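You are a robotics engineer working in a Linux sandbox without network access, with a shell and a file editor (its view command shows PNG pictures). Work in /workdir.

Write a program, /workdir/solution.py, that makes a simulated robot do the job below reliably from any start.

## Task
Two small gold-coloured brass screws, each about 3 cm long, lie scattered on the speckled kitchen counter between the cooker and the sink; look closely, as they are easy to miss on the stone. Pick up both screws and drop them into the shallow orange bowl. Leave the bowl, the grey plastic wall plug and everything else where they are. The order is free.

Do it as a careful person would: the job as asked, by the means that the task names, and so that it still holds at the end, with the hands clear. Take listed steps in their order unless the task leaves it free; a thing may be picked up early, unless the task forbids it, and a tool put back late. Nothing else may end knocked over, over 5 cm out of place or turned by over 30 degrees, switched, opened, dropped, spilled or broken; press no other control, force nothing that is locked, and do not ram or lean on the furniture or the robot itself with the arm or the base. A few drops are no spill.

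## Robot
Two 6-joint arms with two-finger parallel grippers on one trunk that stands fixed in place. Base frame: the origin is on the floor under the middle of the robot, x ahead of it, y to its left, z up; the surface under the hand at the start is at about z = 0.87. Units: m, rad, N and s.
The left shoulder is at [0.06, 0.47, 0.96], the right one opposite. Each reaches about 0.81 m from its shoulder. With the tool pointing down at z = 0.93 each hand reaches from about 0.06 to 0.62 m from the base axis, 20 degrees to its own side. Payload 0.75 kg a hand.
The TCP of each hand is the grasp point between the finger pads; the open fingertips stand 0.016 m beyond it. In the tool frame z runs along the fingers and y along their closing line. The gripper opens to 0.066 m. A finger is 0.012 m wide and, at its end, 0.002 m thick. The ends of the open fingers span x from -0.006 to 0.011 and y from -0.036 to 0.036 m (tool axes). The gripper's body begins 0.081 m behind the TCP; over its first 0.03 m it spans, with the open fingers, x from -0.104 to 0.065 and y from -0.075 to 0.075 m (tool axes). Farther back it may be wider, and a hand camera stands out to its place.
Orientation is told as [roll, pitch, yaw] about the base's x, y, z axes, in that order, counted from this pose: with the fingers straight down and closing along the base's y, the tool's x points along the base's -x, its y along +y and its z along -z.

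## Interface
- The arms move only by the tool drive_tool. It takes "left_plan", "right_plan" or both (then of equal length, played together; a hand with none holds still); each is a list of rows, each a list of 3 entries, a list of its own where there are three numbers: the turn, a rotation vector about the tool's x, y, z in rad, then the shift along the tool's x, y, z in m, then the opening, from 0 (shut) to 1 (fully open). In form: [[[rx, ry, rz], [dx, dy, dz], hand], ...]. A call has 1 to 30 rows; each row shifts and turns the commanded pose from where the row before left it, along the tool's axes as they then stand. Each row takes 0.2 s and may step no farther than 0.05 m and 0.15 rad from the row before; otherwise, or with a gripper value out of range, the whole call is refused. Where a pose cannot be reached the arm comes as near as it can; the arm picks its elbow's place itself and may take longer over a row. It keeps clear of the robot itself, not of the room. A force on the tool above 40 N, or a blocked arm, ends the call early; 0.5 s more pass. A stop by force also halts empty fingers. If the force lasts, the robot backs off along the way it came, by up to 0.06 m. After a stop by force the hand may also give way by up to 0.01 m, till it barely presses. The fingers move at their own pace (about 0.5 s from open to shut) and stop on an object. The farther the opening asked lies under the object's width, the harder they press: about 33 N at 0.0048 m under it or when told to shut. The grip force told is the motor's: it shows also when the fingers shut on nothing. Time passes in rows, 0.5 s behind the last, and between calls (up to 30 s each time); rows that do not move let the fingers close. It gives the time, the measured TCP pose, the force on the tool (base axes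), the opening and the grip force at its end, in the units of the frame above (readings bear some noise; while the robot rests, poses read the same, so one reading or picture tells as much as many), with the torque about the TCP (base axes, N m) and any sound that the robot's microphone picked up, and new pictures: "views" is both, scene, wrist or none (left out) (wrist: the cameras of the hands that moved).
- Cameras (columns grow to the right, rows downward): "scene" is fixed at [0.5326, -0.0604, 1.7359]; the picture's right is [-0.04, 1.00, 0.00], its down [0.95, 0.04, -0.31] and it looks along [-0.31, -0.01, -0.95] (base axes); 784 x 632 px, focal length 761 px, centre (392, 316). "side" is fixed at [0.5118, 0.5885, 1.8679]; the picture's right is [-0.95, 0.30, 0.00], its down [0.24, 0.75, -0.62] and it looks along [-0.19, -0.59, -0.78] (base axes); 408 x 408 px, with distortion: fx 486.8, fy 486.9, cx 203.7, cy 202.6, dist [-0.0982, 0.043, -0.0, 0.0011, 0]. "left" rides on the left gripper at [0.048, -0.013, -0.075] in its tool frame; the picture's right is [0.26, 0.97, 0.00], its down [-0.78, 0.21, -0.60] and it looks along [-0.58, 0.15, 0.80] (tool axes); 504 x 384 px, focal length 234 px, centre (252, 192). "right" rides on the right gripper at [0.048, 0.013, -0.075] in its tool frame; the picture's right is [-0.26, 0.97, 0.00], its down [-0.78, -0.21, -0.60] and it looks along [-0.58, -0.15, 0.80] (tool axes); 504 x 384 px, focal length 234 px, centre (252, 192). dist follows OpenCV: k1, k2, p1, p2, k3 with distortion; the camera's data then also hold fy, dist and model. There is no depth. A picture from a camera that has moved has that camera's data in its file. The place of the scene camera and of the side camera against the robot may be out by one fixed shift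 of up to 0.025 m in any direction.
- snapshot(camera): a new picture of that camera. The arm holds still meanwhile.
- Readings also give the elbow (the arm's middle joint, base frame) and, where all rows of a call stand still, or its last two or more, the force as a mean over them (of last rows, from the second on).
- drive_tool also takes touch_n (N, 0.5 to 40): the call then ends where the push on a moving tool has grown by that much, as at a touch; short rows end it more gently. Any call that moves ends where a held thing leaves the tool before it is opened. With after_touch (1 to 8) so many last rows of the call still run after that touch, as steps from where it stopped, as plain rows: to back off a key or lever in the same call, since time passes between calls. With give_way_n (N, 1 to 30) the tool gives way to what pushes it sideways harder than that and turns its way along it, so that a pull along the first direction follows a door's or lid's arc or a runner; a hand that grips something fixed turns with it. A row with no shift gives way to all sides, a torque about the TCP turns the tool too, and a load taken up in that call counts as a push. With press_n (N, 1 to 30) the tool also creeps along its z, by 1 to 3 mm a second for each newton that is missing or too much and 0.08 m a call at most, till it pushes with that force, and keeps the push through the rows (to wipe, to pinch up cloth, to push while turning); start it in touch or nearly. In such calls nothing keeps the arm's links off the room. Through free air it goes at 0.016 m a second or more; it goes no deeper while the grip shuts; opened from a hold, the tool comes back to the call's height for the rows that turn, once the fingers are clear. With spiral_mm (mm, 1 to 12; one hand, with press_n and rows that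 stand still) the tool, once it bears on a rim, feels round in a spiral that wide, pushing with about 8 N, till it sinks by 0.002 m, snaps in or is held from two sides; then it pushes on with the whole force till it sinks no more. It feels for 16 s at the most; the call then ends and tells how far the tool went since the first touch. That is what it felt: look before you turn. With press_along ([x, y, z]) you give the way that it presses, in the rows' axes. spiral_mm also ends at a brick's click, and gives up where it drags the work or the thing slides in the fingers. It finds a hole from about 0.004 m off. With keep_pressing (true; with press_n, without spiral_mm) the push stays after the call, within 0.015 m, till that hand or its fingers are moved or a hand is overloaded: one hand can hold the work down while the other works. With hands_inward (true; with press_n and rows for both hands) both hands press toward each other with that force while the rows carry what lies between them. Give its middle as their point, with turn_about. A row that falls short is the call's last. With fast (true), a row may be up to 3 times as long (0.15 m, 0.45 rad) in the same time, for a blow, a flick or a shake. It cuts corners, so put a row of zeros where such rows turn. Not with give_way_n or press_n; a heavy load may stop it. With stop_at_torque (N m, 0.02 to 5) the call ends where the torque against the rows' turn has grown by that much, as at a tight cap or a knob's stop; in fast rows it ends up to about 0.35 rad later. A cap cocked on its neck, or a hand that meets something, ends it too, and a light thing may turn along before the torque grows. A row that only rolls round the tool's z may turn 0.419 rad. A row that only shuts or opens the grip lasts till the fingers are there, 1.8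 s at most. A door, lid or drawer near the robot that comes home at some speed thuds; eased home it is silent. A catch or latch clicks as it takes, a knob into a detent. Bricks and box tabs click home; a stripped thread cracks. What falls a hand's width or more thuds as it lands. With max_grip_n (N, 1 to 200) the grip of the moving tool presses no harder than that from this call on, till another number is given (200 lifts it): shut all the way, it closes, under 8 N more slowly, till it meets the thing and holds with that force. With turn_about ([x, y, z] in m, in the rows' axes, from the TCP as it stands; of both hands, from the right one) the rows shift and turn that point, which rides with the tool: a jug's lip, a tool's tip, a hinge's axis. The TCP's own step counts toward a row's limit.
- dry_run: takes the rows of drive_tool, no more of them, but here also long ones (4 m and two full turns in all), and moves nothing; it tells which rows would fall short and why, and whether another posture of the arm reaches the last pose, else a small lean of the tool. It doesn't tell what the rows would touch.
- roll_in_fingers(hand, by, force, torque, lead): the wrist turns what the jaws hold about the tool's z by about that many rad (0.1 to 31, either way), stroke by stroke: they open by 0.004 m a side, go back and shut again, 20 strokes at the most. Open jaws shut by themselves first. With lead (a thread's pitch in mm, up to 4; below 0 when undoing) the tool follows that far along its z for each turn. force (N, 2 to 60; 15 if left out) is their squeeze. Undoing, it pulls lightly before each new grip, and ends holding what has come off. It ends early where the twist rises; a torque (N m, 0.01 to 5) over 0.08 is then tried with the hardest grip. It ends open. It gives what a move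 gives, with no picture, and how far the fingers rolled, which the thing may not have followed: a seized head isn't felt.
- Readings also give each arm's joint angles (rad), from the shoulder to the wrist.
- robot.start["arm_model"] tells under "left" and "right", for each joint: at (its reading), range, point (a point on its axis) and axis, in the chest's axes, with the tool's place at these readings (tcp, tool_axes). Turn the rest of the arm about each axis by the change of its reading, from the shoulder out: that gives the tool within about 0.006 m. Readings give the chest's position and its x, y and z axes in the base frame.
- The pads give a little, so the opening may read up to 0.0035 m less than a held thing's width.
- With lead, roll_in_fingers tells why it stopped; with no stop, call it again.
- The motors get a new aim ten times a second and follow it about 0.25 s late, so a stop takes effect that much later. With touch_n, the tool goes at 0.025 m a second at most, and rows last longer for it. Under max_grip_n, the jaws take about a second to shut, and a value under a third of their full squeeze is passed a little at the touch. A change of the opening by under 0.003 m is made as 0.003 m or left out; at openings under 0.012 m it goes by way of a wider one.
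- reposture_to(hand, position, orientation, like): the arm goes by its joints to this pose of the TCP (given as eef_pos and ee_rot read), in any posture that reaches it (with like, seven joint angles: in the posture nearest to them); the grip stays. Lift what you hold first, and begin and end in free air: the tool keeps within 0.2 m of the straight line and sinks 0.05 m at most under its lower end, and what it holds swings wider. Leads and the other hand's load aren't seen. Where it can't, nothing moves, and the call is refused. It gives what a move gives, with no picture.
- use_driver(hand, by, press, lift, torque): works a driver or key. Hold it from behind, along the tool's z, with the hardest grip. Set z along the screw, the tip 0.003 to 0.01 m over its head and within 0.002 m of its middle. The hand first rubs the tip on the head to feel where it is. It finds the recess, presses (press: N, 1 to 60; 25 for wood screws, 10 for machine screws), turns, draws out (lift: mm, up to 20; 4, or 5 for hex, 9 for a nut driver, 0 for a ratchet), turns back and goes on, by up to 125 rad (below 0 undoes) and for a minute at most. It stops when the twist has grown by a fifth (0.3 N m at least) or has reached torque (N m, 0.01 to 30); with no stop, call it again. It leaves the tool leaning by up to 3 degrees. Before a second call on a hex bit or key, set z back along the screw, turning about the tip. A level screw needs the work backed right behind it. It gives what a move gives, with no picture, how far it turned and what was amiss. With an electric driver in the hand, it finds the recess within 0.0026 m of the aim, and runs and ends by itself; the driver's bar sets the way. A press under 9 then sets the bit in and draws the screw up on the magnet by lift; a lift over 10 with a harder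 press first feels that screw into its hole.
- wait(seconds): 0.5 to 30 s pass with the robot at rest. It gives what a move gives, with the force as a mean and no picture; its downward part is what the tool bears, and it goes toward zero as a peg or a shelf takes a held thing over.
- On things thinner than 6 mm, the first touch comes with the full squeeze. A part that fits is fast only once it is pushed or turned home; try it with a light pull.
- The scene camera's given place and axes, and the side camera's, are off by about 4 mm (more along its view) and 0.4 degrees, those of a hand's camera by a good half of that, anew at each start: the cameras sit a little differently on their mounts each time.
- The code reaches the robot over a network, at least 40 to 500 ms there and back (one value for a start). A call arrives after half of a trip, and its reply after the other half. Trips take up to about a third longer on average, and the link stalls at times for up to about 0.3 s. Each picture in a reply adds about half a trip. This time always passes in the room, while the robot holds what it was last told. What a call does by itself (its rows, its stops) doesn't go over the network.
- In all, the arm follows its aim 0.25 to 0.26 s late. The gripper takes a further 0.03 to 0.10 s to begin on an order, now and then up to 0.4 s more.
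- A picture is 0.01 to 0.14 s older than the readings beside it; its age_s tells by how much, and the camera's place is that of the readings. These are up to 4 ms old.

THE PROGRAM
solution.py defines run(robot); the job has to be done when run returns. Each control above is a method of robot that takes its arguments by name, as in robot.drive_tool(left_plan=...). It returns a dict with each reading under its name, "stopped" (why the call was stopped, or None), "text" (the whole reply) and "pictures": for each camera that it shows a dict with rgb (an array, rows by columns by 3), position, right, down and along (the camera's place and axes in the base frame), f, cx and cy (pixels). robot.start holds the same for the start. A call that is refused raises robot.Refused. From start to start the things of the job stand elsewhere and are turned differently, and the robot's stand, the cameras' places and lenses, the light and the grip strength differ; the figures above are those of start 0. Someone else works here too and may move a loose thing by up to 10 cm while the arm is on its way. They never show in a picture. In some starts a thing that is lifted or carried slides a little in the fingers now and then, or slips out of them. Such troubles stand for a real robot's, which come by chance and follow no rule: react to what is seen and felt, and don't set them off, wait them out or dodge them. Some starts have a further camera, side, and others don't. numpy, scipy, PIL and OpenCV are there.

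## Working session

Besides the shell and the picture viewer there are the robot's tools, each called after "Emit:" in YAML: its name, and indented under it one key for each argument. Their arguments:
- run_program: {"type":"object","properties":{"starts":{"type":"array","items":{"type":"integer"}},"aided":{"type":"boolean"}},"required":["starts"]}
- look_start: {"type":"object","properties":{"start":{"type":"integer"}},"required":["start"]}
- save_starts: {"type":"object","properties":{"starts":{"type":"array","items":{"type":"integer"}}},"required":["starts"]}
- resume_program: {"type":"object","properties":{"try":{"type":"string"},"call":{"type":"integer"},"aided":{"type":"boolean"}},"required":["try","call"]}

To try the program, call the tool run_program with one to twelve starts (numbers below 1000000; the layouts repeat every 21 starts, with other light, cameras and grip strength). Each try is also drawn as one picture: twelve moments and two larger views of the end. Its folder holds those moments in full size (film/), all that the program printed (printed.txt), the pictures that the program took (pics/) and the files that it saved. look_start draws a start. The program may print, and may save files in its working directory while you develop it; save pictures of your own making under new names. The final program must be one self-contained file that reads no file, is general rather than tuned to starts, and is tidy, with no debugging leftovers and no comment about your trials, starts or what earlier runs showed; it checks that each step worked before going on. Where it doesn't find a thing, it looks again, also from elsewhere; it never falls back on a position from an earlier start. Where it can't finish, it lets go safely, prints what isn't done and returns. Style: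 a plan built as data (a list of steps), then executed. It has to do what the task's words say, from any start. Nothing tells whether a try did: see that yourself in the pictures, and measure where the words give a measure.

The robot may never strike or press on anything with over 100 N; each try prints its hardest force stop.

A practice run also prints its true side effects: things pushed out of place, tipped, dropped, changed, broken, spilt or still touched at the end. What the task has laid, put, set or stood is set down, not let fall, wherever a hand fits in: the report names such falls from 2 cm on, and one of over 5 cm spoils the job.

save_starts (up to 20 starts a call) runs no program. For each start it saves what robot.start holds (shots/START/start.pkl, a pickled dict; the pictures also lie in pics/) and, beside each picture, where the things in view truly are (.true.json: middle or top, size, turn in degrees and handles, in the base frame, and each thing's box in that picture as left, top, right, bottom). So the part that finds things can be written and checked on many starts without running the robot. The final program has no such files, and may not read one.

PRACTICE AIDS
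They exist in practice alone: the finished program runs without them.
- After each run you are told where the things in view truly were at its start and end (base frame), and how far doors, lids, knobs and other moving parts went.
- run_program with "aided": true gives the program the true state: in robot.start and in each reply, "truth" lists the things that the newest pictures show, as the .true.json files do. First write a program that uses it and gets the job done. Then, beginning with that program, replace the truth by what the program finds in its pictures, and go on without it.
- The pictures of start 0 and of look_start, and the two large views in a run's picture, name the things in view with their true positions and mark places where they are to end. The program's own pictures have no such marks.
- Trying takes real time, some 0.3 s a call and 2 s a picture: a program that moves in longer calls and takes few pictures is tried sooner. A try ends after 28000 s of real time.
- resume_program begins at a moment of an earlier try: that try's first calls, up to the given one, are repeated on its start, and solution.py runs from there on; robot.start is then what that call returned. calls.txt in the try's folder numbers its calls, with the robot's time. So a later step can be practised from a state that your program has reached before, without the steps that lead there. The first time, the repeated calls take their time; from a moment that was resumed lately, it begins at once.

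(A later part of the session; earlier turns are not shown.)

```bash
cd /workdir && sed -n 330,860p dev/main.py
```

```text
    ends = max(line[15:21].mean(), line[60:66].mean(), 0)
    return cell, angle, float((thirds.mean() + thirds.min()) / 2 - sides / 2 - ends / 2)


def find_bars(top, strength, allowed):
    """The screw-sized bars of a top view, clearest first."""
    strength = strength.astype(np.float32)
    soft = blur(strength, 1.5) * allowed
    peaks = (soft == cv2.dilate(soft, disc(9))) & (soft > 0.8 * FAINT)
    bars = [fit_bar(strength, start) for start in np.argwhere(peaks)[np.argsort(-soft[peaks])][:40]]
    screws = []
    for cell, angle, score in sorted(bars, key=lambda bar: -bar[2]):
        screw = Screw(top.corner + cell * MM, angle, score)
        if score > FAINT and not any(screw.same_as(other) for other in screws):
            screws.append(screw)
    return screws


def screws_on_counter(view, bowl, bare=0.6):
    """Short bars that are yellower than the stone, with at least that share of bare stone on both flanks."""
    top = TopView(view, SCREW_RADIUS)
    stone = top.stone()
    if stone.sum() < 400:
        return []
    soft = blur(top.rgb, 0.8)
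    ground = stone | (soft.min(2) > 230)
    counter = cv2.morphologyEx(ground.astype(np.uint8), cv2.MORPH_CLOSE, disc(31))
    counter[cv2.dilate(cv2.erode(orange(soft), disc(11)), disc(17)) > 0] = 0
    grey, yellow = soft.mean(2), soft[..., :2].mean(2) - soft[..., 2]
    bands = np.array_split(np.argsort(grey[stone]), 12)
    yellow -= np.interp(grey, *([np.median(values[band]) for band in bands] for values in (grey[stone], yellow[stone])))
    yellow *= counter
    light = blur(grey, 8) + 30
    gold = (yellow - median(yellow, 21, 1.5, 64)) / light * counter
    tint = np.where(ground & (counter > 0), np.abs(blur(yellow, 1.5)) / light, np.inf)
    screws = find_bars(top, gold, cv2.erode(counter, disc(9)))
    DEV("bars", [(s.place.round(4).tolist(), round(np.degrees(s.angle)), round(s.score, 3), round(float(top.flanks(tint < max(FAINT, 0.6 * s.score), s)), 2)) for s in screws])
    return [screw for screw in screws if top.flanks(tint < max(FAINT, 0.6 * screw.score), screw) >= bare
            and beyond_bowl(view, view.pixels(screw.point[None]), bowl)[0] > 0.002]


def screws_in_bowl(view, bowl):
    """Short bars that are darker or yellower than the bowl's floor, and not grey like a finger."""
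    top = TopView(view, BOWL_FLOOR + SCREW_RADIUS)
    middle = np.linalg.norm(top.corner + np.moveaxis(np.indices(top.seen.shape), 0, -1) * MM - bowl, axis=-1) < 0.05
    red, green, blue = np.moveaxis(blur(top.rgb, 0.8) + 1, -1, 0)
    floor = cv2.morphologyEx((top.seen & (blue < 0.65 * red)).astype(np.uint8), cv2.MORPH_CLOSE, disc(7))
    floor = cv2.erode(floor, disc(11))
    darker = 1 - red / (median(red, 21, 1) + 1)
    yellower = np.maximum(green / red - median(green / red, 21, 200), 0)
    screws = find_bars(top, (darker + yellower) * floor, floor * middle)
    DEV("in bowl", [(s.place.round(3).tolist(), round(np.degrees(s.angle)), round(s.score, 3)) for s in screws if np.linalg.norm(s.place - bowl) < 0.042])
    return [screw for screw in screws if screw.score > SURE and np.linalg.norm(screw.place - bowl) < 0.042]


# ---------------------------------------------------------------- moving

def hand_outline(gap):
    """Points on the outside of the hand, in tool axes from the fingertips' middle."""
    fingers = [(x * (0.006 + 0.35 * back), y * (gap / 2 + 0.002 + min(0.5 * back, 0.027)), -back)
               for back in np.arange(0, 0.075, 0.01) for x in (-1, 0, 1) for y in (-1, 1)]
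    rail = product((-0.025, 0.025), np.linspace(-0.075, 0.075, 7), (-0.086,))
    camera = product((0.045, 0.065), (-0.025, 0, 0.025), (-0.084,))
    bracket = product((-0.104, -0.08, -0.055), (-0.028, 0, 0.028), (-0.1,))
    return np.array([*fingers, *rail, *camera, *bracket])


def bowl_clearance(tips, axes, gap, bowl, within=False):
    """For each of many poses, the least distance between the hand and the bowl's wall; zero on its wrong side."""
    points = tips[:, None] + hand_outline(gap) @ axes.transpose(0, 2, 1)
    section = np.stack([np.linalg.norm(points[..., :2] - bowl, axis=-1), points[..., 2] - COUNTER], -1)
    least = np.inf
    for start, edge in zip(BOWL_WALL[1:], np.diff(BOWL_WALL[1:], axis=0)):
        part = np.clip((section - start) @ edge / (edge @ edge), 0, 1)
        least = np.minimum(least, np.linalg.norm(section - start - part[..., None] * edge, axis=-1).min(1))
    inside = section[..., 0] < np.interp(section[..., 1], BOWL_WALL[1:, 1], BOWL_WALL[1:, 0])
    return least * ((inside == within) | (section[..., 1] > BOWL_HEIGHT)).all(1)


def over(value, limit, scale):
    """A cost that begins where the value passes the limit."""
    return (np.maximum(value - limit, 0) / scale) ** 2


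def under(value, limit, scale):
    return over(-value, -limit, scale)


class Arm:
    """One arm: what it was told, what it reads, and how far the truth lies from the reading."""

    def __init__(self, robot, side):
        self.robot, self.side = robot, side
        model = robot.start["arm_model"][side]
        shoulder, elbow, wrist = (np.array(model["point"][joint]) for joint in (1, 3, 5))
        self.shoulder = shoulder + robot.start["chest position"]
        self.stretch = np.linalg.norm(elbow - shoulder) + np.linalg.norm(wrist - elbow)
        self.hand_length = np.linalg.norm(model["tcp"] - wrist) + TIP[2]
        self.rest = Pose(np.array([0.30, self.shoulder[1], COUNTER + 0.26]), TOOL_DOWN)
        self.error, self.located = np.zeros(6), False
        self.note(robot.start)
        self.aim, self.gap = self.read, self.width

    def note(self, reply):
        axes = Rotation.from_euler("xyz", reply[self.side + "_ee_rot"]).as_matrix() @ TOOL_DOWN
        self.read = Pose(reply[self.side + "_eef_pos"] + axes @ TIP, axes)
        self.width = reply[self.side + "_width"]
        self.upward_force = reply[self.side + "_wrist_force"][2]
        self.pictures = reply["pictures"]

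    @property
    def pose(self):
        return Pose(self.read.tip + self.error[:3], turn(self.error[3:]) @ self.read.axes)

    @property
    def lag(self):
        return self.read.tip - self.aim.tip

    @property
    def holding(self):
        return self.gap == 0 and HELD_WIDTHS[0] < self.width < HELD_WIDTHS[1]

    def as_read(self, pose):
        return Pose(pose.tip - self.error[:3], turn(-self.error[3:]) @ pose.axes)

    def move(self, *goals, speed, gap=None, views="none"):
        """Go through poses given in the map's frame."""
        self.drive([self.as_read(goal) for goal in goals], speed, gap, views)

    def nudge(self, goal, speed, views="none"):
        """Go to a nearby pose, leading the hand by as much as it now trails its aim."""
        goal = self.as_read(goal)
        self.drive([Pose(goal.tip - self.lag, self.aim.axes @ self.read.axes.T @ goal.axes)], speed, None, views)

    def rise(self, height, speed=0.1, views="none"):
        """Take up the joints' slack straight upward, then draw back along the fingers."""
        if self.pose.height < height:
            self.move(self.pose.raised(SLACK), self.pose.at_height(height).raised(SLACK), speed=speed, views=views)

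    def grip(self, gap, views="none"):
        self.drive([self.aim] * 3, 1.0, gap, views)

    def drive(self, aims, speed, gap=None, views="none"):
        """Go through aims given as the arm reads them, in rows short enough for the speed."""
        self.gap = self.gap if gap is None else gap
        path = [self.aim]
        for aim in aims:
            start = path[-1]
            distance, angle = start.off(aim)
            count = int(max(distance / (0.2 * speed), angle / 0.1)) + 1
            path += [start.toward(aim, (k + 1) / count) for k in range(count)]
        path.append(path[-1])
        while len(path) > 1:
            part, path = path[:31], path[30:]
            rows = [[(a.axes.T @ turn_between(a.axes, b.axes)).tolist(),
                     (a.axes.T @ (b.tip - b.axes @ TIP - a.tip + a.axes @ TIP)).tolist(),
                     min(self.gap / FULL_GAP, 1.0)] for a, b in zip(part, part[1:])]
            reply = self.robot.drive_tool(**{self.side + "_plan": rows}, max_grip_n=GRIP_FORCE,
                                          views=views if len(path) < 2 else "none")
            self.note(reply)
            self.aim = part[-1]
            DEV(f"t{reply['time']} {self.side} at {self.pose.tip.round(4)} lag {(self.lag * 1e3).round(1)} {np.degrees(turn_between(self.aim.axes, self.read.axes)).round(1)} F {reply[self.side + '_wrist_force']} w {self.width} g{reply[self.side + '_grasp_force']} {reply['stopped']} {reply['text'].split('chest axes')[1].splitlines()[1:]}")
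            if reply["stopped"]:
                self.aim, self.gap = self.read, 0.0 if self.holding else self.width
                raise StepFailed(f"the {self.side} arm was stopped: {reply['stopped']}")

    def picture(self, camera):
        if camera not in self.pictures:
            self.pictures.update(self.robot.snapshot(camera=camera)["pictures"])
        return View(self.pictures[camera])

    def locate(self, pattern):
        """Match the hand camera's picture to the map, and give its view in the map's frame."""
        view = self.picture(self.side)
        doubt = np.repeat((0.004, 0.02) if self.located else (0.03, 0.08), 3)
        error = register(pattern, view, self.read.tip, self.error, doubt)
        if error is not None:
            self.error, self.located = error, True
        return view.moved(self.error[:3], turn(self.error[3:]), self.read.tip)

    def strain(self, tips, axes):
        """For each of many poses, a cost that rises as the arm nears its full stretch."""
        wrists = tips - self.error[:3] - self.hand_length * axes[:, :, 2] @ turn(self.error[3:])
        reach = np.linalg.norm(wrists - self.shoulder, axis=1)
        return over(reach, self.stretch - 0.045, 0.012) + over(reach, self.stretch - 0.015, 0.001)

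    def outward(self, place):
        x, y = place - self.shoulder[:2]
        return np.arctan2(y, x)

    def postures(self, place, yaws, pitches, rolls):
        """Tool axes for each yaw with each lean along and across the fingers' faces, and what each costs."""
        angles = np.array(list(product(yaws, np.radians(pitches), np.radians(rolls))))
        twist = (angles[:, 0] - self.outward(place) + np.pi) % (2 * np.pi) - np.pi
        angles[:, 0] = self.outward(place) + twist
        cost = (twist / 2) ** 2 + over(np.abs(twist), 2.2, 0.1) + over(np.abs(angles[:, 0]), 2.7, 0.05)
        cost += (angles[:, 1] / 0.4) ** 2 + (angles[:, 2] / 0.14) ** 2
        return Rotation.from_euler("ZYX", angles).as_matrix() @ TOOL_DOWN, cost

    def plan_look(self, place, height):
        """A pose from which the hand camera looks down on the place."""
        axes, cost = self.postures(place, [self.outward(place)], np.arange(-40, 1, 4), [0])
        tips = np.append(place, COUNTER) - height * axes[:, :, 2] / -axes[:, 2:, 2]
        return cheapest(tips, axes, cost + self.strain(tips, axes))

    def plan_pinch(self, screw, gap, bowl):
        """A pose with the fingertips either side of the screw."""
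        axes, cost = self.postures(screw.place, (screw.angle, screw.angle + np.pi),
                                   np.arange(-40, 41, 4), np.arange(-30, 31, 2))
        tips = np.tile(screw.point, (len(axes), 1))
        cost += self.strain(tips, axes) + 0.3 * self.strain(tips - TRAVEL * axes[:, :, 2], axes)
        cost += 0.3 * (1 - axes[:, :, 1] @ self.pose.axes[:, 1])
        clearance = bowl_clearance(tips - (0, 0, SCREW_RADIUS), axes, gap, bowl)
        return cheapest(tips, axes, cost + under(clearance, 0.014, 0.004) + under(clearance, 0.005, 0.0004))

    def plan_drop(self, bowl, lying):
        """A pose that holds a screw just over the bowl's floor, beside those lying there."""
        outward = self.outward(bowl)
        axes, posture_cost = self.postures(bowl, [outward], np.arange(-54, 1, 2), [0])
        options = []
        for short, aside, fall in product((0, 0.01, 0.02, 0.03), (-0.019, -0.011, 0.011, 0.019),
                                          np.arange(0.01, 0.046, 0.005)):
            place = bowl - short * heading(outward) + aside * heading(outward + np.pi / 2)
            tips = np.tile(np.append(place, COUNTER + BOWL_FLOOR + fall), (len(axes), 1))
            tips[:, 2] += SCREW_LENGTH / 2 * np.abs(axes[:, 2, 0])
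            clearance = bowl_clearance(tips, axes, RELEASE_GAP, bowl, within=True)
            cost = posture_cost / 2 + (np.hypot(short, aside) / 0.025) ** 2 + over(fall, 0.01, 0.006)
            cost += self.strain(tips, axes) + under(clearance, 0.012, 0.004) + under(clearance, 0.005, 0.0004)
            cost += sum(under(screw.distance_to(place), 0.02, 0.008) for screw in lying)
            options.append(cheapest(tips, axes, cost))
        return min(options, key=lambda option: option[1])


def cheapest(tips, axes, costs):
    best = np.argmin(costs)
    return Pose(tips[best], axes[best]), costs[best]


# ---------------------------------------------------------------- the job

class Job:
    """What is known of the counter, and the steps. Each step checks its effect or raises StepFailed."""

    def __init__(self, robot):
        self.robot = robot
        self.arms = [Arm(robot, side) for side in ("left", "right")]
        self.pattern = self.bowl = self.screw = self.pinch_pose = self.drop_pose = None
        self.loose, self.lying, self.missed = [], [], []
        self.gap, self.shift = PINCH_WAYS[0]
        self.lifted = self.in_bowl = 0

    @property
    def done(self):
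        return self.in_bowl >= SCREW_COUNT and all(screw.score < CLEAR for screw in self.loose)

    def misses_at(self, screw):
        return sum(np.linalg.norm(screw.place - place) < 0.02 for place in self.missed)

    def cost(self, arm, screw):
        return max(arm.plan_pinch(screw, PINCH_WAYS[-1][0], self.bowl)[1], 0) + arm.plan_drop(self.bowl, [])[1]

    def worth_fetching(self, screws):
        tries = [screw for screw in screws if self.misses_at(screw) < (5 if screw.score > CLEAR else 1)]
        return [screw for screw in tries if min(self.cost(arm, screw) for arm in self.arms) < TOO_COSTLY]

    def count_bowl(self, view):
        self.lying = screws_in_bowl(view, self.bowl)
        self.in_bowl = max(self.in_bowl, min(len(self.lying), self.lifted))

    def look(self):
        """Locate the working hand, follow the bowl if it shows, and give the hand camera's view."""
        view = self.arm.locate(self.pattern)
        for source in (self.arm.picture("scene"), view):
            bowl = find_bowl(source)
            if bowl is not None:
                self.bowl = bowl
                return view, True
        return view, False

    def clear_view(self):
        for arm in self.arms:
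            if arm.pose.off(arm.rest)[0] > 0.05:
                arm.rise(TRAVEL)
                arm.move(arm.rest, speed=0.18, gap=FULL_GAP)
            if arm.pose.off(arm.rest)[0] > 0.08:
                raise StepFailed(f"the {arm.side} hand does not get to its resting place")

    def survey(self):
        view = View(self.robot.snapshot(camera="scene")["pictures"]["scene"])
        self.pattern, self.bowl, self.loose = TopView(view).speckle(), find_bowl(view), []
        if self.bowl is not None:
            self.count_bowl(view)
            self.loose = self.worth_fetching(screws_on_counter(view, self.bowl))

    def search(self):
        """Look over the counter with the hand cameras, until the bowl and a screw are found."""
        for self.arm in self.arms:
            arm = self.arm
            side = np.sign(arm.shoulder[1])
            places = [np.array([x, side * y]) for x, y in SEARCH_PLACES]
            for place in places if self.bowl is None else [self.bowl] + places:
                pose, cost = arm.plan_look(place, 0.15)
                if cost > TOO_COSTLY:
                    continue
                arm.move(pose, speed=0.18, gap=FULL_GAP, views="both")
                view, _ = self.look()
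                if self.bowl is not None:
                    self.count_bowl(view)
                    self.loose = self.worth_fetching([screw for screw in screws_on_counter(view, self.bowl)
                                                      if screw.score > CLEAR])
                    if self.loose or self.done:
                        return self.clear_view()
            self.clear_view()
        raise NothingFound("no further screw is in sight and reach" if self.bowl is not None else "the bowl is not in sight")

    def choose(self):
        self.screw = min(self.loose, key=lambda screw: (self.misses_at(screw), -screw.score))
        self.arm = min(self.arms, key=lambda arm: self.cost(arm, self.screw))
        self.gap, self.shift = PINCH_WAYS[self.misses_at(self.screw) % len(PINCH_WAYS)]
        self.missed.append(self.screw.place)

    def spot_screw(self, within, bare):
        view, _ = self.look()
        found = screws_on_counter(view, self.bowl, bare)
        found = [s for s in found if s.score > CLEAR and np.linalg.norm(s.place - self.screw.place) < within]
        if not found:
            raise StepFailed("the screw is not where it was")
        self.screw = min(found, key=lambda screw: np.linalg.norm(screw.place - self.screw.place))

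    def hover(self):
        for looks in range(5):
            self.pinch_pose, cost = self.arm.plan_pinch(self.screw, self.gap, self.bowl)
            DEV("cost", round(cost, 2), np.degrees(Rotation.from_matrix(self.pinch_pose.axes @ TOOL_DOWN).as_euler("ZYX")).round())
            if cost > TOO_COSTLY:
                raise StepFailed("the fingers cannot get at the screw")
            above = self.pinch_pose.at_height(TRAVEL)
            distance, angle = self.arm.pose.off(above)
            if looks and distance < 0.035 and angle < 0.3:
                return
            self.arm.move(above, speed=0.18, gap=FULL_GAP, views="both")
            self.spot_screw(within=0.04, bare=0.3)
        raise StepFailed("the hand does not get over the screw")

    def follow_screw(self):
        """Aim the pinch at the screw as it lies now, and tell how far the hand is off: along, across, in angle."""
        self.spot_screw(within=0.012, bare=0.0)
        axes = turn([0, 0, self.screw.twist_from(self.pinch_pose)]) @ self.pinch_pose.axes
        self.pinch_pose = Pose(self.screw.point + np.append(self.shift * heading(self.screw.angle), 0), axes)
        if bowl_clearance(self.pinch_pose.at_height(0).tip[None], axes[None], self.gap, self.bowl)[0] < 0.003:
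            raise StepFailed("the bowl is in the fingers' way")
        landing = self.arm.pose.at_height(SCREW_RADIUS)
        along, across, _ = (self.pinch_pose.tip - landing.tip) @ landing.axes
        DEV(f"miss {along * 1e3:.1f} {across * 1e3:.1f} {np.degrees(self.screw.twist_from(landing)):.1f} h {self.arm.pose.height * 1e3:.1f}")
        return np.abs([along, across, self.screw.twist_from(landing)])

    def line_up(self):
        arm = self.arm
        arm.move(self.pinch_pose.at_height(0.04), speed=0.1, gap=self.gap, views="both")
        miss = self.follow_screw()
        for height in (0.022, 0.018, 0.016, 0.014):
            arm.nudge(self.pinch_pose.at_height(height), speed=0.05, views="both")
            miss = self.follow_screw()
            if np.all(miss < (0.003, 0.002, 0.08)):
                return
        if np.any(miss > (0.005, 0.004, 0.2)):
            raise StepFailed("the fingers do not line up with the screw")

    def touch_down(self):
        """Go down in short steps until the hand no longer follows, then ease the push."""
        arm, step = self.arm, 0.003
        lowest = -(hand_outline(self.gap) @ self.pinch_pose.axes[2]).min()
        arm.nudge(self.pinch_pose.at_height(lowest + 0.004), speed=0.03)
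        sinks = [step]
        for _ in range(18):
            before = arm.pose.height
            arm.drive([arm.aim.raised(-step)], speed=0.02)
            sinks.append(before - arm.pose.height)
            if sum(sinks[-2:]) < 0.0006 or (sinks[-1] < 0.0007 and arm.upward_force > TOUCH_FORCE):
                break
        else:
            raise StepFailed("the fingers do not meet the counter")
        arm.drive([arm.aim.raised(max(2 * step - sum(sinks[-2:]) - 0.001, 0))], speed=0.04, views="both")
        if np.any(self.follow_screw() > (0.007, self.gap / 2 - 0.003, 0.35)):
            raise StepFailed("the screw is not between the fingers")
        if arm.pose.height > lowest + 0.0065:
            raise StepFailed("a finger has landed on something")

    def pinch(self):
        self.arm.grip(0.0)
        if not self.arm.holding:
            raise StepFailed("the fingers closed on nothing")

    def check_hold(self):
        if not self.arm.holding:
            raise StepFailed("the screw has left the fingers")

    def lift(self):
        self.arm.rise(0.02, speed=0.06, views="both")
        self.check_hold()
        self.lifted += 1
        self.missed.pop()

    def carry(self):
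        """Rise on the way to the bowl, and follow the bowl until the hand is over it."""
        arm = self.arm
        self.look()
        route = []
        if arm.pose.height < TRAVEL - SLACK:
            up = arm.pose.at_height(TRAVEL)
            way = self.bowl - up.tip[:2]
            free = max(1 - (BOWL_RADIUS + 0.07) / np.linalg.norm(way), 0)
            route = [arm.pose.raised(SLACK), Pose(up.tip + np.append(free * way, 0.01), up.axes)]
        for _ in range(4):
            self.drop_pose, cost = arm.plan_drop(self.bowl, self.lying)
            DEV("drop", round(cost, 2), self.drop_pose.tip.round(3), np.degrees(Rotation.from_matrix(self.drop_pose.axes @ TOOL_DOWN).as_euler("ZYX")).round())
            if cost > TOO_COSTLY:
                raise StepFailed("the hand cannot reach into the bowl")
            expected = self.bowl
            arm.move(*route, self.drop_pose.at_height(TRAVEL), speed=0.12, views="both")
            self.check_hold()
            view, seen = self.look()
            if not seen:
                raise StepFailed("the bowl is not under the hand")
            if np.linalg.norm(self.bowl - expected) < 0.006:
                return
            self.count_bowl(view)
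            route = []
        raise StepFailed("the hand does not get over the bowl")

    def lower(self):
        arm, expected = self.arm, self.bowl
        arm.move(self.drop_pose.at_height(self.drop_pose.height + 0.014), speed=0.08)
        arm.nudge(self.drop_pose, speed=0.05, views="both")
        self.check_hold()
        view, _ = self.look()
        column, row = view.pixels(arm.pose.tip).astype(int)
        orange_round_tips = orange(view.rgb[max(row - 60, 0):row, max(column - 60, 0):column + 60]).mean()
        if np.linalg.norm(self.bowl - expected) > 0.02 or orange_round_tips < 0.3:
            raise StepFailed("the bowl is no longer under the hand")
        if arm.pose.off(self.drop_pose)[0] > 0.018:
            raise StepFailed("the hand does not get down into the bowl")

    def release(self):
        arm, before = self.arm, self.in_bowl
        arm.grip(RELEASE_GAP)
        arm.rise(TRAVEL)
        arm.grip(FULL_GAP, views="both")
        self.count_bowl(self.look()[0])
        if not self.lying:
            raise StepFailed("the screw does not show in the bowl")
        self.in_bowl = max(self.in_bowl, before + 1)

    def put_back(self):
        """Lay a screw that cannot be delivered on a free spot near where it was taken."""
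        arm = self.arm
        away = self.pinch_pose.tip[:2] - self.bowl
        place = self.bowl + away * max(1, (BOWL_RADIUS + 0.04) / np.linalg.norm(away))
        spot = Pose(np.append(place, COUNTER + 0.003), self.pinch_pose.axes)
        arm.rise(TRAVEL)
        arm.move(spot.at_height(TRAVEL), spot, speed=0.08)
        arm.grip(RELEASE_GAP)


LOOK = [("move the hands out of the view", Job.clear_view),
        ("look over the counter", Job.survey)]
SEARCH = [("look again with the hand cameras", Job.search)]
PICK = [("choose a screw and a hand", Job.choose),
        ("hover over the screw", Job.hover),
        ("line the fingers up with it", Job.line_up),
        ("touch the counter", Job.touch_down),
        ("pinch the screw", Job.pinch),
        ("lift it", Job.lift)]
DROP = [("carry it over the bowl", Job.carry),
        ("lower it into the bowl", Job.lower),
        ("let it go", Job.release)]
PUT_BACK = [("lay the screw back on the counter", Job.put_back)]


def next_plan(job, failures):
    """The steps that lead on from the present state."""
    if job.arm.holding:
        return (DROP if failures % 3 else PUT_BACK) + LOOK
    if failures or job.pattern is None:
        return LOOK
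    return PICK + DROP + LOOK if job.loose else SEARCH


def run(robot):
    job = Job(robot)
    failures, trouble = 0, "too many tries failed"
    for _ in range(MAX_ROUNDS):
        try:
            for name, step in next_plan(job, failures):
                DEV("==", name)
                step(job)
            failures = 0
            if job.done:
                print("Done: both screws are in the bowl.")
                return
        except NothingFound as failure:
            trouble = failure
            break
        except (StepFailed, robot.Refused) as failure:
            print(f"  that failed: {failure}")
            DEV("== FAILED", failure)
            failures += 1
    for name, step in (PUT_BACK if job.arm.holding else []) + LOOK[:1]:
        try:
            step(job)
        except (StepFailed, robot.Refused) as failure:
            print(f"Could not {name}: {failure}")
    print(f"Not done: {job.in_bowl} of {SCREW_COUNT} screws are known to be in the bowl; {trouble}.")
```

```bash
cd /workdir && ls runs | tail -20; grep -v -E "^\s+(reg|bowl|bars|in bowl)" runs/012_start28/dev.txt | cut -c1-220 | sed -n 1,120p
```

```text
008_start10
008_start12
008_start13
008_start15
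008_start20
008_start7
009_start21
009_start22
009_start23
009_start24
009_start30
009_start37
010_start23
011_start23
012_start24
012_start25
012_start27
012_start28
012_start29
012_start30
    == move the hands out of the view
    == look over the counter
    == choose a screw and a hand
    == hover over the screw
    cost 0.46 [23.  0.  0.]
    t5.0 left at [0.3056 0.1565 0.9625] lag [ 1.5  2.8 -2.5] [ 0.6 -0.1 -0.1] F [-7.3, 11.6, -3.4] w 0.0659 g0.1 None []
    cost 0.43 [23.  0.  0.]
    == line the fingers up with it
    t8.0 left at [0.3046 0.1533 0.9111] lag [ 0.8 -0.4  1.1] [ 0.2 -0.6  0.1] F [-1.5, 2.2, 2.5] w 0.0484 g0.0 None []
    miss 0.0 0.5 0.2 h 41.5
    t10.9 left at [0.3043 0.1542 0.8914] lag [0.5 0.  0.5] [ 0.6 -0.5 -0.1] F [1.7, -3.5, 6.1] w 0.0215 g0.1 None []
    miss -0.4 -0.9 0.5 h 21.6
    == touch the counter
    t13.3 left at [0.306  0.1534 0.8752] lag [ 1.5 -0.6  1.7] [ 0.2 -0.4 -0.1] F [3.1, -3.8, 10.7] w 0.0215 g0.7 None []
    t14.6 left at [0.3061 0.1533 0.8752] lag [ 1.7 -0.7  4.7] [ 0.2 -0.4 -0.1] F [2.7, -6.4, 16.4] w 0.0218 g2.0 None []
    t16.0 left at [0.3061 0.1534 0.8752] lag [ 1.7 -0.6  2.7] [ 0.2 -0.4 -0.1] F [4.1, -6.0, 13.5] w 0.0218 g1.1 None []
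    miss 1.1 1.0 -0.2 h 5.1
    == pinch the screw
    t23.3 left at [0.3049 0.1562 0.8751] lag [0.7 2.2 2.7] [ 0.6 -0.3 -0.1] F [-3.2, 3.5, 11.4] w 0.016 g5.3 None []
    == FAILED the fingers closed on nothing
    == move the hands out of the view
    t25.8 left at [0.3053 0.1595 0.9688] lag [  0.    3.4 -16.2] [ 1.8  0.9 -0.2] F [0.1, 1.5, -9.9] w 0.0 g4.0 None []
    t29.1 left at [0.3011 0.4694 1.1235] lag [ 1.1 -0.7 -6.5] [-0.1  0.7  0.2] F [-3.0, -1.4, -9.6] w 0.0659 g0.1 None []
    == look over the counter
    == choose a screw and a hand
    == hover over the screw
    cost 0.46 [24.  0.  0.]
    t34.2 left at [0.3023 0.1619 0.9618] lag [ 0.   3.5 -3.2] [ 0.7 -0.  -0.1] F [-7.9, 11.0, -2.4] w 0.0659 g0.1 None []
    cost 0.44 [24.  0.  0.]
    == line the fingers up with it
    t37.0 left at [0.305  0.1587 0.9115] lag [2.6 0.4 1.5] [ 0.2 -0.8  0.1] F [1.3, 0.8, 5.3] w 0.048 g0.0 None []
    miss -2.7 0.9 -0.3 h 42.1
    t40.1 left at [0.3059 0.1599 0.8915] lag [ 1.  -0.   1.1] [ 0.  -0.5 -0.2] F [1.9, -4.0, 5.5] w 0.0148 g0.0 None []
    miss -2.1 -0.3 0.7 h 21.2
    == touch the counter
    t42.6 left at [0.3082 0.1609 0.8751] lag [1.5 0.4 2.2] [ 0.1 -0.7 -0.4] F [-4.1, 4.8, 4.9] w 0.0148 g0.1 None []
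    t43.9 left at [0.3083 0.1608 0.8751] lag [1.6 0.3 5.2] [ 0.1 -0.7 -0.4] F [1.7, -1.5, 13.4] w 0.0152 g0.7 None []
    t45.2 left at [0.3083 0.1608 0.8751] lag [1.6 0.3 3.2] [ 0.1 -0.7 -0.2] F [-0.4, -0.4, 8.0] w 0.0152 g0.8 None []
    miss 1.0 0.1 0.4 h 5.3
    == pinch the screw
    t48.5 left at [0.3077 0.1614 0.8752] lag [1.2 0.9 3.1] [ 0.2 -0.7 -0.2] F [2.9, -2.9, 12.0] w 0.0062 g9.9 None []
    == lift it
    t50.5 left at [0.3059 0.1659 0.8951] lag [ -1.8   4.6 -14.9] [ 1.8  1.2 -0. ] F [-0.1, 1.1, -9.1] w 0.0059 g10.1 None []
    == carry it over the bowl
    drop 0.19 [0.515 0.223 0.885] [-27.   0.   0.]
    t55.5 left at [0.5134 0.2229 0.9638] lag [-1.3  0.2 -1.2] [ 0.4 -0.1  0. ] F [-19.5, 7.7, -4.8] w 0.0059 g10.1 None []
    == lower it into the bowl
    t58.5 left at [0.5146 0.2228 0.901 ] lag [-0.1  0.   2. ] [ 0.4 -0.1  0.2] F [4.1, -2.7, 6.1] w 0.0059 g9.5 None []
    t60.1 left at [0.5154 0.2223 0.8854] lag [ 0.6 -0.4  2.4] [ 0.4 -0.4 -0.2] F [4.2, -3.5, 5.3] w 0.0059 g10.1 None []
    == let it go
    t63.0 left at [0.5153 0.2226 0.885 ] lag [ 0.5 -0.1  2. ] [ 0.4 -0.4 -0.2] F [2.0, 0.1, -0.1] w 0.016 g0.0 None []
    t65.2 left at [0.5123 0.2245 0.964 ] lag [ -2.5   1.9 -21. ] [ 1.1  2.1 -0.2] F [-3.1, 2.0, -8.0] w 0.016 g0.1 None []
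    t67.4 left at [0.5131 0.2247 0.9657] lag [ -1.7   2.1 -19.3] [ 1.2  1.8 -0.2] F [9.0, -5.3, -3.2] w 0.0659 g0.1 None []
    == move the hands out of the view
    t71.5 left at [0.3044 0.4703 1.1258] lag [ 4.4  0.2 -4.2] [-0.1 -0.  -0. ] F [11.8, -0.4, 7.2] w 0.0659 g0.0 None []
    == look over the counter
    == look again with the hand cameras
    t75.8 left at [0.5001 0.2438 1.0191] lag [-1.   1.2 -0.9] [0.4 0.3 0.3] F [-18.8, 9.5, -8.6] w 0.0659 g0.1 None []
    t79.2 left at [0.3135 0.2582 1.0147] lag [ 3.5 -1.8 -5.3] [0.8 0.4 0.2] F [12.7, -7.9, 2.0] w 0.0659 g0.2 None []
    t83.2 left at [0.3011 0.4694 1.1252] lag [ 1.1 -0.7 -4.8] [-0.1  0.7  0. ] F [-2.4, -2.0, -9.7] w 0.0659 g0.1 None []
    == choose a screw and a hand
    == hover over the screw
    cost 0.1 [-47.   0.   0.]
    t86.4 left at [0.2945 0.2862 0.9684] lag [0.7 1.6 3.4] [-0.2 -0.6  0.3] F [1.7, 0.2, 7.5] w 0.0659 g0.1 None []
    cost 0.01 [-47.   0.   0.]
    == line the fingers up with it
    t89.1 left at [0.2944 0.2861 0.9131] lag [0.9 1.6 3.1] [ 0.  -0.5 -0. ] F [0.7, -0.1, 5.2] w 0.0511 g0.1 None []
    miss -0.7 -1.0 0.7 h 43.6
    t92.0 left at [0.2939 0.284  0.8912] lag [1.  1.3 2.3] [ 0.3 -0.5 -0.3] F [0.3, 2.4, 5.1] w 0.0211 g0.0 None []
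    miss -0.7 -0.1 0.3 h 21.1
    == touch the counter
    t94.5 left at [0.295  0.2836 0.8752] lag [1.7 0.9 3.6] [ 0.4 -0.6 -0.4] F [1.4, -2.2, 7.1] w 0.0211 g0.0 None []
    t95.8 left at [0.2951 0.2838 0.8747] lag [1.8 1.1 6.1] [ 0.4 -0.7 -0.4] F [3.3, -1.5, 17.6] w 0.0211 g0.0 None []
    t97.1 left at [0.2951 0.2838 0.8747] lag [1.8 1.1 4.6] [ 0.4 -0.7 -0.4] F [1.6, -0.9, 16.7] w 0.0211 g0.0 None []
    miss 0.6 -0.3 0.8 h 4.7
    == pinch the screw
    t104.3 left at [0.2952 0.2839 0.8747] lag [1.9 1.3 4.5] [ 0.1 -1.  -0.3] F [2.6, -2.2, 17.2] w 0.0203 g6.6 None []
    == FAILED the fingers closed on nothing
    == move the hands out of the view
    t106.8 left at [0.2926 0.2883 0.9744] lag [ -1.8   4.2 -10.6] [ 1.2  1.  -0.1] F [2.5, 0.6, -10.0] w 0.0004 g0.1 None []
    t109.7 left at [0.2991 0.4706 1.1278] lag [-0.9  0.5 -2.2] [-0.1 -0.2 -0.5] F [-8.2, -2.1, -11.1] w 0.0655 g0.0 None []
    == look over the counter
    == look again with the hand cameras
    t113.9 left at [0.499  0.2464 1.0174] lag [-2.2  4.  -2.6] [0.5 0.3 0.4] F [-17.5, 8.4, -5.5] w 0.0655 g0.1 None []
    t117.2 left at [0.3124 0.2597 1.0125] lag [ 2.4 -0.3 -7.5] [0.8 0.5 0. ] F [12.5, -7.5, 3.1] w 0.0655 g0.1 None []
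    t121.2 left at [0.3004 0.4715 1.1233] lag [ 0.4  1.4 -6.7] [-0.1  0.6 -0.1] F [-2.2, -1.5, -8.7] w 0.0655 g0.0 None []
    == choose a screw and a hand
    == hover over the screw
    cost 0.1 [-46.   0.   0.]
    t124.3 left at [0.2928 0.2878 0.9681] lag [-0.   2.   3.1] [-0.1 -0.6  0.4] F [1.7, 0.2, 7.0] w 0.0655 g0.2 None []
    cost 0.01 [-47.   0.   0.]
    == line the fingers up with it
    t127.3 left at [0.2941 0.2872 0.9133] lag [1.6 1.4 3.3] [-0.  -0.5  0. ] F [2.4, -1.7, 6.0] w 0.0445 g0.1 None []
    miss -6.8 -2.1 0.7 h 43.5
    t129.8 left at [0.298  0.2806 0.8918] lag [2.3 1.3 3. ] [ 0.1 -0.6  0. ] F [1.8, -0.4, 7.2] w 0.0175 g0.1 None []
    miss 0.3 -0.2 0.2 h 22.1
    == touch the counter
    t132.5 left at [0.2971 0.2809 0.875 ] lag [1.7 1.8 4. ] [ 0.2 -0.9 -0.2] F [1.5, 0.9, 10.9] w 0.0175 g0.0 None []
    t133.9 left at [0.2973 0.2809 0.8749] lag [1.9 1.8 6.9] [ 0.2 -0.9 -0.2] F [1.2, 1.1, 20.5] w 0.0175 g0.3 None []
    t135.2 left at [0.2972 0.2809 0.8749] lag [1.8 1.8 5. ] [ 0.2 -0.9 -0.2] F [-2.0, 2.2, 16.0] w 0.0175 g0.2 None []
    miss -1.6 0.5 0.8 h 4.7
    == pinch the screw
    t140.6 left at [0.2985 0.2825 0.875 ] lag [3.7 3.1 5.3] [-0.  -1.  -0.3] F [-1.4, 3.9, 12.0] w 0.0062 g9.8 None []
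    == lift it
    t142.7 left at [0.2941 0.286  0.9014] lag [-4.3  3.5 -8.6] [ 0.9  1.2 -0.1] F [0.9, 0.2, -10.5] w 0.0062 g9.1 None []
    == carry it over the bowl
    drop 0.19 [0.525 0.243 0.885] [-27.   0.   0.]
    t147.2 left at [0.5236 0.2423 0.9622] lag [-1.6 -0.3 -2.8] [ 0.4  0.1 -0.5] F [-23.6, 10.7, -6.8] w 0.0062 g9.8 None []
    == lower it into the bowl
    t150.1 left at [0.5248 0.2425 0.9017] lag [-0.3 -0.1  2.7] [ 0.3 -0.   0.1] F [4.6, -2.7, 6.1] w 0.0062 g9.3 None []
    t151.6 left at [0.5259 0.2426 0.8856] lag [ 0.4 -0.   3.4] [ 0.2 -0.3 -0.3] F [4.6, -1.4, 4.8] w 0.0062 g9.2 None []
    == let it go
    t154.5 left at [0.5255 0.2433 0.8857] lag [0.2 0.2 2.9] [ 0.2 -0.2 -0.3] F [0.5, -0.3, -0.4] w 0.016 g0.1 None []
    t156.9 left at [0.5238 0.2449 0.9696] lag [ -1.6   1.5 -15.4] [0.9 1.6 0. ] F [-8.7, 5.0, -8.7] w 0.016 g0.0 None []
    t159.2 left at [0.5233 0.245  0.9714] lag [ -2.    1.7 -13.6] [1.  1.5 0.1] F [11.4, -4.0, 1.7] w 0.0659 g0.0 None []
    == move the hands out of the view
    t163.4 left at [0.3021 0.4701 1.1276] lag [ 2.1 -0.  -2.4] [-0.   0.2  0.1] F [11.4, -0.5, 6.6] w 0.0659 g0.0 None []
    == look over the counter
```

```bash
cd /workdir && cat dev/touch.py; python dev/touch.py 012; python dev/touch.py 008; cat dev/scA.py; cat dev/summ.py
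```

```text
import sys,re,glob,ast,numpy as np
def nums(t): return np.array(t.replace(',',' ').split(),float)
for d in sorted(sum((glob.glob(f'runs/{a}*') for a in sys.argv[1:]),[])):
    try: L=open(d+'/dev.txt').read().splitlines()
    except FileNotFoundError: continue
    step=None; line=''
    for l in L:
        l=l.strip()
        if l.startswith('=='):
            if step=='pinch the screw': print(d[10:].ljust(8),lean,line); line=''
            step=l[3:]
            if step=='pinch the screw': line+=' ||'
        elif l.startswith('cost'): lean=nums(re.search(r'\[(.*)\]',l).group(1))[1:].astype(int).tolist()
        elif l.startswith('t') and step in('touch the counter','pinch the screw'):
            m=re.search(r'at \[(.*?)\] lag \[(.*?)\].* F \[(.*?)\] w (\S+)',l)
            line+=f' {(nums(m[1])[2]-.87)*1e3:.1f}/{nums(m[2])[2]:.1f}/{nums(m[3])[2]:.0f}'+(f' w{m[4]}' if step[0]=='p' else '')
tart24   [0, 0]  3.4/5.9/6 1.2/6.7/10 1.1/9.6/15 1.2/7.0/9 || 1.4/7.0/11 w0.0062
tart24   [-20, 0]  4.8/1.8/1 3.7/3.7/1 3.7/6.7/6 3.7/9.7/11 3.7/4.7/2 || 4.1/4.7/3 w0.0062
tart24   [-40, -26]  11.1/2.5/4 10.2/4.6/7 10.2/7.6/6 10.0/10.4/9 9.7/5.3/3 10.5/0.9/4 8.5/1.9/5 8.4/4.8/6 8.2/7.7/7 8.1/2.8/3 || 8.7/3.2/2 w0.0055
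tart25   [0, 0]  4.3/4.9/6 0.8/4.4/7 -0.3/6.3/14 -0.3/9.3/20 -0.3/5.4/12 || 0.2/5.5/10 w0.0063
tart25   [0, 0]  4.3/4.9/6 1.2/4.8/6 -0.3/6.4/9 -0.3/9.4/16 -0.3/5.8/9 || 0.3/5.8/7 w0.0063
tart25   [-40, 16]  9.5/-1.3/3 8.6/0.8/4 7.1/2.2/5 6.9/5.0/7 7.0/8.2/9 6.9/3.1/4 || 6.7/2.7/3 w0.0055
tart27   [-4, 0]  3.9/4.4/7 1.5/5.0/9 1.4/7.9/14 1.4/5.4/12 || 1.6/5.5/10 w0.0061
tart27   [0, 0]  2.6/3.3/2 1.3/5.1/10 1.3/8.1/17 1.3/4.3/6 || 1.5/4.3/4 w0.0061
tart27   [-32, 2]  7.3/2.7/4 4.8/3.2/4 4.2/5.6/8 4.2/8.6/11 4.1/4.1/5 || 4.4/4.0/6 w0.0061
tart28   [0, 0]  5.2/1.7/11 5.2/4.7/16 5.2/2.7/14 || 5.1/2.7/11 w0.016
tart28   [0, 0]  5.1/2.2/5 5.1/5.2/13 5.1/3.2/8 || 5.2/3.1/12 w0.0062
tart28   [0, 0]  5.2/3.6/7 4.7/6.1/18 4.7/4.6/17 || 4.7/4.5/17 w0.0203
tart28   [0, 0]  5.0/4.0/11 4.9/6.9/20 4.9/5.0/16 || 5.0/5.3/12 w0.0062
tart29   [0, 0]  5.0/7.8/6 3.6/9.4/16 3.6/12.4/20 3.7/8.9/13 || 3.4/8.6/12 w0.0062
tart29   [-40, 18]  11.2/4.0/4 9.4/5.2/4 8.8/7.6/5 8.2/10.0/8 8.2/13.0/10 8.1/8.5/5 || 7.5/7.2/5 w0.0054
tart29   [0, 0]  3.8/7.2/5 3.7/10.1/16 3.7/8.2/11 || 3.9/8.2/9 w0.0061
tart30   [-12, 0]  4.8/5.2/3 2.9/6.3/5 2.2/8.7/7 -0.9/8.6/6 -3.0/9.5/12 -3.1/12.4/16 -3.0/9.7/14 || -2.7/9.8/2 w0.006
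tart30   [0, 0]  6.1/6.5/5 2.6/6.0/5 1.1/7.5/11 1.0/10.4/15 1.1/7.1/10 || 0.9/7.1/3 w0.006
tart30   [-32, -4]  8.1/6.3/5 5.6/6.8/5 2.9/7.1/6 1.3/8.5/8 1.2/11.4/14 1.3/8.2/10 || 1.4/7.9/4 w0.006
tart10   [0, 0]  4.3/5.7/7 1.4/5.8/6 -0.4/7.0/12 -0.4/10.0/18 -0.5/6.7/13 || -0.1/7.1/10 w0.0056
tart10   [0, 0]  3.7/5.6/6 0.1/5.0/5 -0.4/7.5/15 -0.4/6.6/12 || -0.2/6.7/8 w0.0056
tart12   [-8, -2]  4.4/5.4/2 2.8/6.8/6 2.2/9.2/11 2.2/12.2/15 2.2/7.8/11 || 2.0/7.7/8 w0.0056
tart12   [-16, 0]  6.3/6.6/4 2.9/6.2/4 2.1/8.4/11 2.0/11.3/15 2.1/7.3/5 || 2.3/7.1/5 w0.0054
tart13   [-12, 0]  8.5/7.3/7 5.5/7.3/6 2.1/6.9/5 -1.1/6.7/6 -3.7/7.1/6 -4.8/9.0/15 -4.8/12.0/17 -4.8/8.1/10 || -3.8/8.4/10 w0.0053
tart13   [0, -14]  3.3/4.2/1 2.7/6.6/5 -0.4/6.5/5 -2.0/7.9/6 -4.3/8.6/7 -4.3/11.6/12 -4.3/8.9/7 || -3.8/8.9/9 w0.0049
tart15   [0, 0]  9.4/-11.9/-0 8.0/-10.3/1 7.2/-8.1/1 4.1/-8.2/1 3.4/-5.9/2 1.6/-4.7/2 -0.3/-3.6/4 -0.9/-1.2/4 -1.9/0.8/4 -2.1/3.6/12 -2.1/-0.2/4 || -2.5/-0.6/5 w0.0056
tart15   [0, 0]  2.9/5.6/4 0.6/6.3/7 -3.1/5.6/6 -3.3/8.4/11 -3.3/7.3/12 || -3.3/7.0/7 w0.0056
tart20   [0, 0]  12.3/-6.0/3 10.9/-4.4/4 9.3/-3.0/4 8.1/-1.2/4 7.7/1.4/7 5.5/2.2/6 3.8/3.5/7 1.7/4.4/6 0.6/6.3/12 0.5/9.2/18 0.6/5.5/10 || 0.6/5.3/12 w0.0056
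tart20   [0, 0]  3.3/2.9/7 0.2/2.8/7 -0.1/5.5/16 -0.1/3.9/15 || -0.1/3.8/13 w0.0056
tart7    [0, 0]  3.4/4.3/7 1.2/5.1/7 -1.7/5.2/8 -2.8/7.1/18 -2.9/10.0/25 -2.8/6.3/17 || -2.6/6.1/15 w0.0054
tart7    [0, 0]  2.8/4.1/6 -0.4/3.9/6 -2.8/4.5/10 -2.8/7.5/18 -2.7/5.0/10 || -2.4/5.1/8 w0.0054


# ---- test harness: lay the first screw close to the bowl
_next = next_plan
_state = {"done": False}
def _near(job):
    rng = np.random.default_rng(int(job.robot.start["pictures"]["scene"]["rgb"].sum()))
    arm = job.arm
    for _ in range(50):
        r = rng.uniform(0.078, 0.095); d = arm.outward(job.bowl) + np.pi + rng.uniform(-0.9, 0.9); rel = rng.uniform(-1.57, 1.57)
        s = Screw(job.bowl + r * heading(d), d + rel, 1)
        pose, cost = arm.plan_pinch(s, 0.016, job.bowl)
        if cost < 40: break
    print("TEST near", round(r, 3), round(np.degrees(rel)), round(cost, 1))
    pose = pose.at_height(0.010)
    arm.rise(TRAVEL); arm.move(pose.at_height(TRAVEL), speed=0.15); arm.locate(job.pattern)
    arm.move(pose.at_height(0.03), speed=0.08); arm.nudge(pose, speed=0.05); arm.grip(0.012)
def next_plan(job, failures):
    plan = _next(job, failures)
    if plan[0] is PICK[0] and not _state["done"]:
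        _state["done"] = True
        return PICK + [("TEST near", _near)] + LOOK
    return plan
import sys,re,glob,ast,numpy as np
for d in sorted(sum((glob.glob(f'runs/{a}*') for a in sys.argv[1:]),[])):
    try: L=open(d+'/dev.txt').read().splitlines()
    except FileNotFoundError: continue
    F=[np.linalg.norm(ast.literal_eval(m.group(1))) for l in L if (m:=re.search(r' F (\[.*?\])',l))]
    reg=[tuple(map(int,m.groups())) for l in L if (m:=re.search(r'reg (\d+)/(\d+)',l))]
    step=None; touch=[]; n=0; last=None; cnt=[]; widths=[]; extra=set(); drops=[]; costs=[]; bowls=[]; sect=[]
    for l in L:
        l=l.strip()
        if l.startswith('=='):
            if step=='touch the counter': touch.append((n,last))
            step=l[3:]; n=0
        elif l.startswith('t'):
            n+=1
            if step in('pinch the screw','lower it into the bowl'): widths.append(re.search(r' w (\S+)',l).group(1)[3:])
            if not l.endswith("None []"): extra.add(l.split(" w ")[1][:110])
        elif l.startswith('miss'): last=l[5:]
        elif l.startswith('in bowl'): cnt.append(str(len(re.findall(r'\(\[',l))))
        elif l.startswith('drop'): drops.append(l.split()[1])
        elif l.startswith('cost'): costs.append(float(l.split()[1]))
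        elif l.startswith('bowl') and step=='look over the counter': bowls.append(np.array(l[l.index('[')+1:l.index(']')].split(),float))
    print(d[5:],f'Fmax {max(F):.0f} regmin {min(reg)} cnt {"".join(cnt)} w {",".join(widths)} drop {drops} cost {max(costs)} bowlmove {np.round([np.linalg.norm(a-b)*1e3 for a,b in zip(bowls,bowls[1:])],1)}')
    print('    touch',touch,[l.strip() for l in L if 'FAILED' in l],extra or '')
```

```bash
cd /workdir && for r in 009_start23 010_start23 011_start23; do echo "#### $r"; grep -v -E "^\s+(reg|bars|in bowl)" runs/$r/dev.txt | cut -c1-200 | grep -n -B22 -A6 FAILED | head -70; done
```

```text
#### 009_start23
51-    t53.5 left at [0.319  0.0594 0.8919] lag [ 1.8 -1.6  7.4] [-0.5 -0.5  0.2] F [0.4, -2.7, 5.7] w 0.0222 None []
52-    bowl [0.5011 0.0485] sectors 36 out 0.00
53-    miss 0.8 -1.2 -0.0 h 22.3
54-    == touch the counter
55-    t55.6 left at [0.3192 0.0605 0.8732] lag [ 2.7 -1.7  6.6] [-0.8 -0.5  0.2] F [2.1, -2.6, 5.5] w 0.0222 None []
56-    t56.6 left at [0.3189 0.0609 0.8704] lag [ 2.4 -1.3  6.8] [-0.8 -0.5  0.2] F [1.8, -2.2, 5.6] w 0.0222 None []
57-    t57.6 left at [0.3191 0.0609 0.8695] lag [ 2.6 -1.3  8.9] [-0.8 -0.6  0.2] F [2.5, -4.6, 11.9] w 0.0224 None []
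58-    t58.6 left at [0.3193 0.0608 0.8695] lag [ 2.8 -1.4 11.9] [-0.8 -0.7  0.2] F [2.1, -1.3, 15.6] w 0.0229 None []
59-    t59.6 left at [0.3192 0.0608 0.8695] lag [ 2.7 -1.4  7.8] [-0.8 -0.7  0.2] F [-4.2, 7.2, 7.2] w 0.0229 None []
60-    bowl [0.501  0.0485] sectors 36 out 0.00
61-    miss -0.6 -0.3 0.3 h -0.6
62-    == pinch the screw
63-    t61.7 left at [0.3173 0.061  0.8694] lag [ 1.1 -1.3  7.8] [-0.6 -0.5  0.2] F [-6.7, 12.2, 4.5] w 0.0055 None []
64-    == lift it
65-    t63.5 left at [0.3174 0.0621 0.8961] lag [  0.1   1.1 -13.9] [1.5 0.8 0. ] F [0.8, 0.3, -6.9] w 0.0055 None []
66-    == carry it over the bowl
67-    bowl [0.5011 0.0484] sectors 36 out 0.00
68-    drop 0.38 [0.493 0.04  0.889] [-44. -14.   0.]
69-    t68.2 left at [0.4784 0.0537 0.9672] lag [-1.3  0.   2.2] [-0.   0.3 -0.1] F [-11.3, 11.8, -3.0] w 0.0055 None []
70-    bowl [0.5013 0.049 ] sectors 22 out 0.00
71-    == lower it into the bowl
72-    t70.8 left at [0.488  0.0446 0.9181] lag [-3.   1.7 15.5] [0.  0.1 0.1] F [-10.8, 11.8, -5.2] w 0.0 stopped in row 4 (left hand): the held thing left the tool; the commanded pose is now the measur
73:    == FAILED the left arm was stopped: stopped in row 4 (left hand): the held thing left the tool; the commanded pose is now the measured one
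74-    == move the hands out of the view
75-    t72.6 left at [0.4801 0.0525 0.9682] lag [  0.5  -0.1 -16.8] [1.  1.  0.1] F [-0.7, 1.0, -8.0] w 0.0 None []
76-    t76.2 left at [0.3006 0.4716 1.1245] lag [ 0.6  1.4 -5.5] [-1.4  0.3  0. ] F [2.5, -2.2, -7.2] w 0.066 None []
77-    == look over the counter
78-    bowl [0.4756 0.0327] sectors 36 out 0.00
79-    == choose a screw and a hand
#### 010_start23
#### 011_start23grep: runs/010_start23/dev.txt: No such file or directory
grep: runs/011_start23/dev.txt: No such file or directory
```

```bash
cd /workdir && grep -v -E "^\s+(reg|bars|in bowl)" runs/006_start14/dev.txt runs/007_start14/dev.txt 2>/dev/null | cut -d: -f2- | cut -c1-220 | grep -B14 -A6 FAILED | head -60
```

```text
    t20.3 right at [ 0.3174 -0.1773  0.8695] lag [ 5.5  1.8 11.6] [ 0.4 -1.   0.1] F [7.8, 5.3, 21.6] w 0.0229 None []
    bowl [ 0.4861 -0.0566] sectors 36 out 0.00
    miss 1.9 1.9 0.2 h 0.3
    == pinch the screw
    t23.0 right at [ 0.3147 -0.1769  0.8702] lag [ 3.8  2.  11.6] [ 0.6 -1.3  0.1] F [4.5, 2.8, 20.0] w 0.0055 None []
    == lift it
    t24.9 right at [ 0.3134 -0.1802  0.8973] lag [ -1.2  -3.1 -12.7] [-1.4  1.2 -0.2] F [-0.2, -1.2, -9.1] w 0.0055 None []
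    == carry it over the bowl
    bowl [ 0.4861 -0.0567] sectors 35 out 0.00
    drop 0.44 [ 0.478 -0.049  0.889] [ 44. -16.  -0.]
    t30.0 right at [ 0.4624 -0.065   0.9641] lag [-0.4 -1.  -0.9] [-0.5  0.1 -0.2] F [-21.7, -20.3, -6.9] w 0.0055 None []
    bowl [ 0.4866 -0.0565] sectors 24 out 0.00
    == lower it into the bowl
    t32.7 right at [ 0.4747 -0.0521  0.9063] lag [-0.8 -0.5  3.1] [-0.4  0.2 -0.2] F [-17.6, -15.9, -6.3] w 0.0 stopped in row 5 (right hand): the held thing left the tool; the commanded pose is now the measured one ['st
    == FAILED the right arm was stopped: stopped in row 5 (right hand): the held thing left the tool; the commanded pose is now the measured one
    == move the hands out of the view
    t34.6 right at [ 0.4634 -0.0633  0.9647] lag [  0.6  -0.  -20.3] [-1.2  1.4 -0. ] F [-2.7, -2.9, -10.7] w 0.0 None []
    t38.1 right at [ 0.3011 -0.4718  1.1212] lag [ 1.1 -1.8 -8.8] [1.  0.8 0.2] F [1.3, 0.2, -10.9] w 0.0658 None []
    == look over the counter
    bowl [ 0.4858 -0.0562] sectors 36 out 0.00
    == choose a screw and a hand
```

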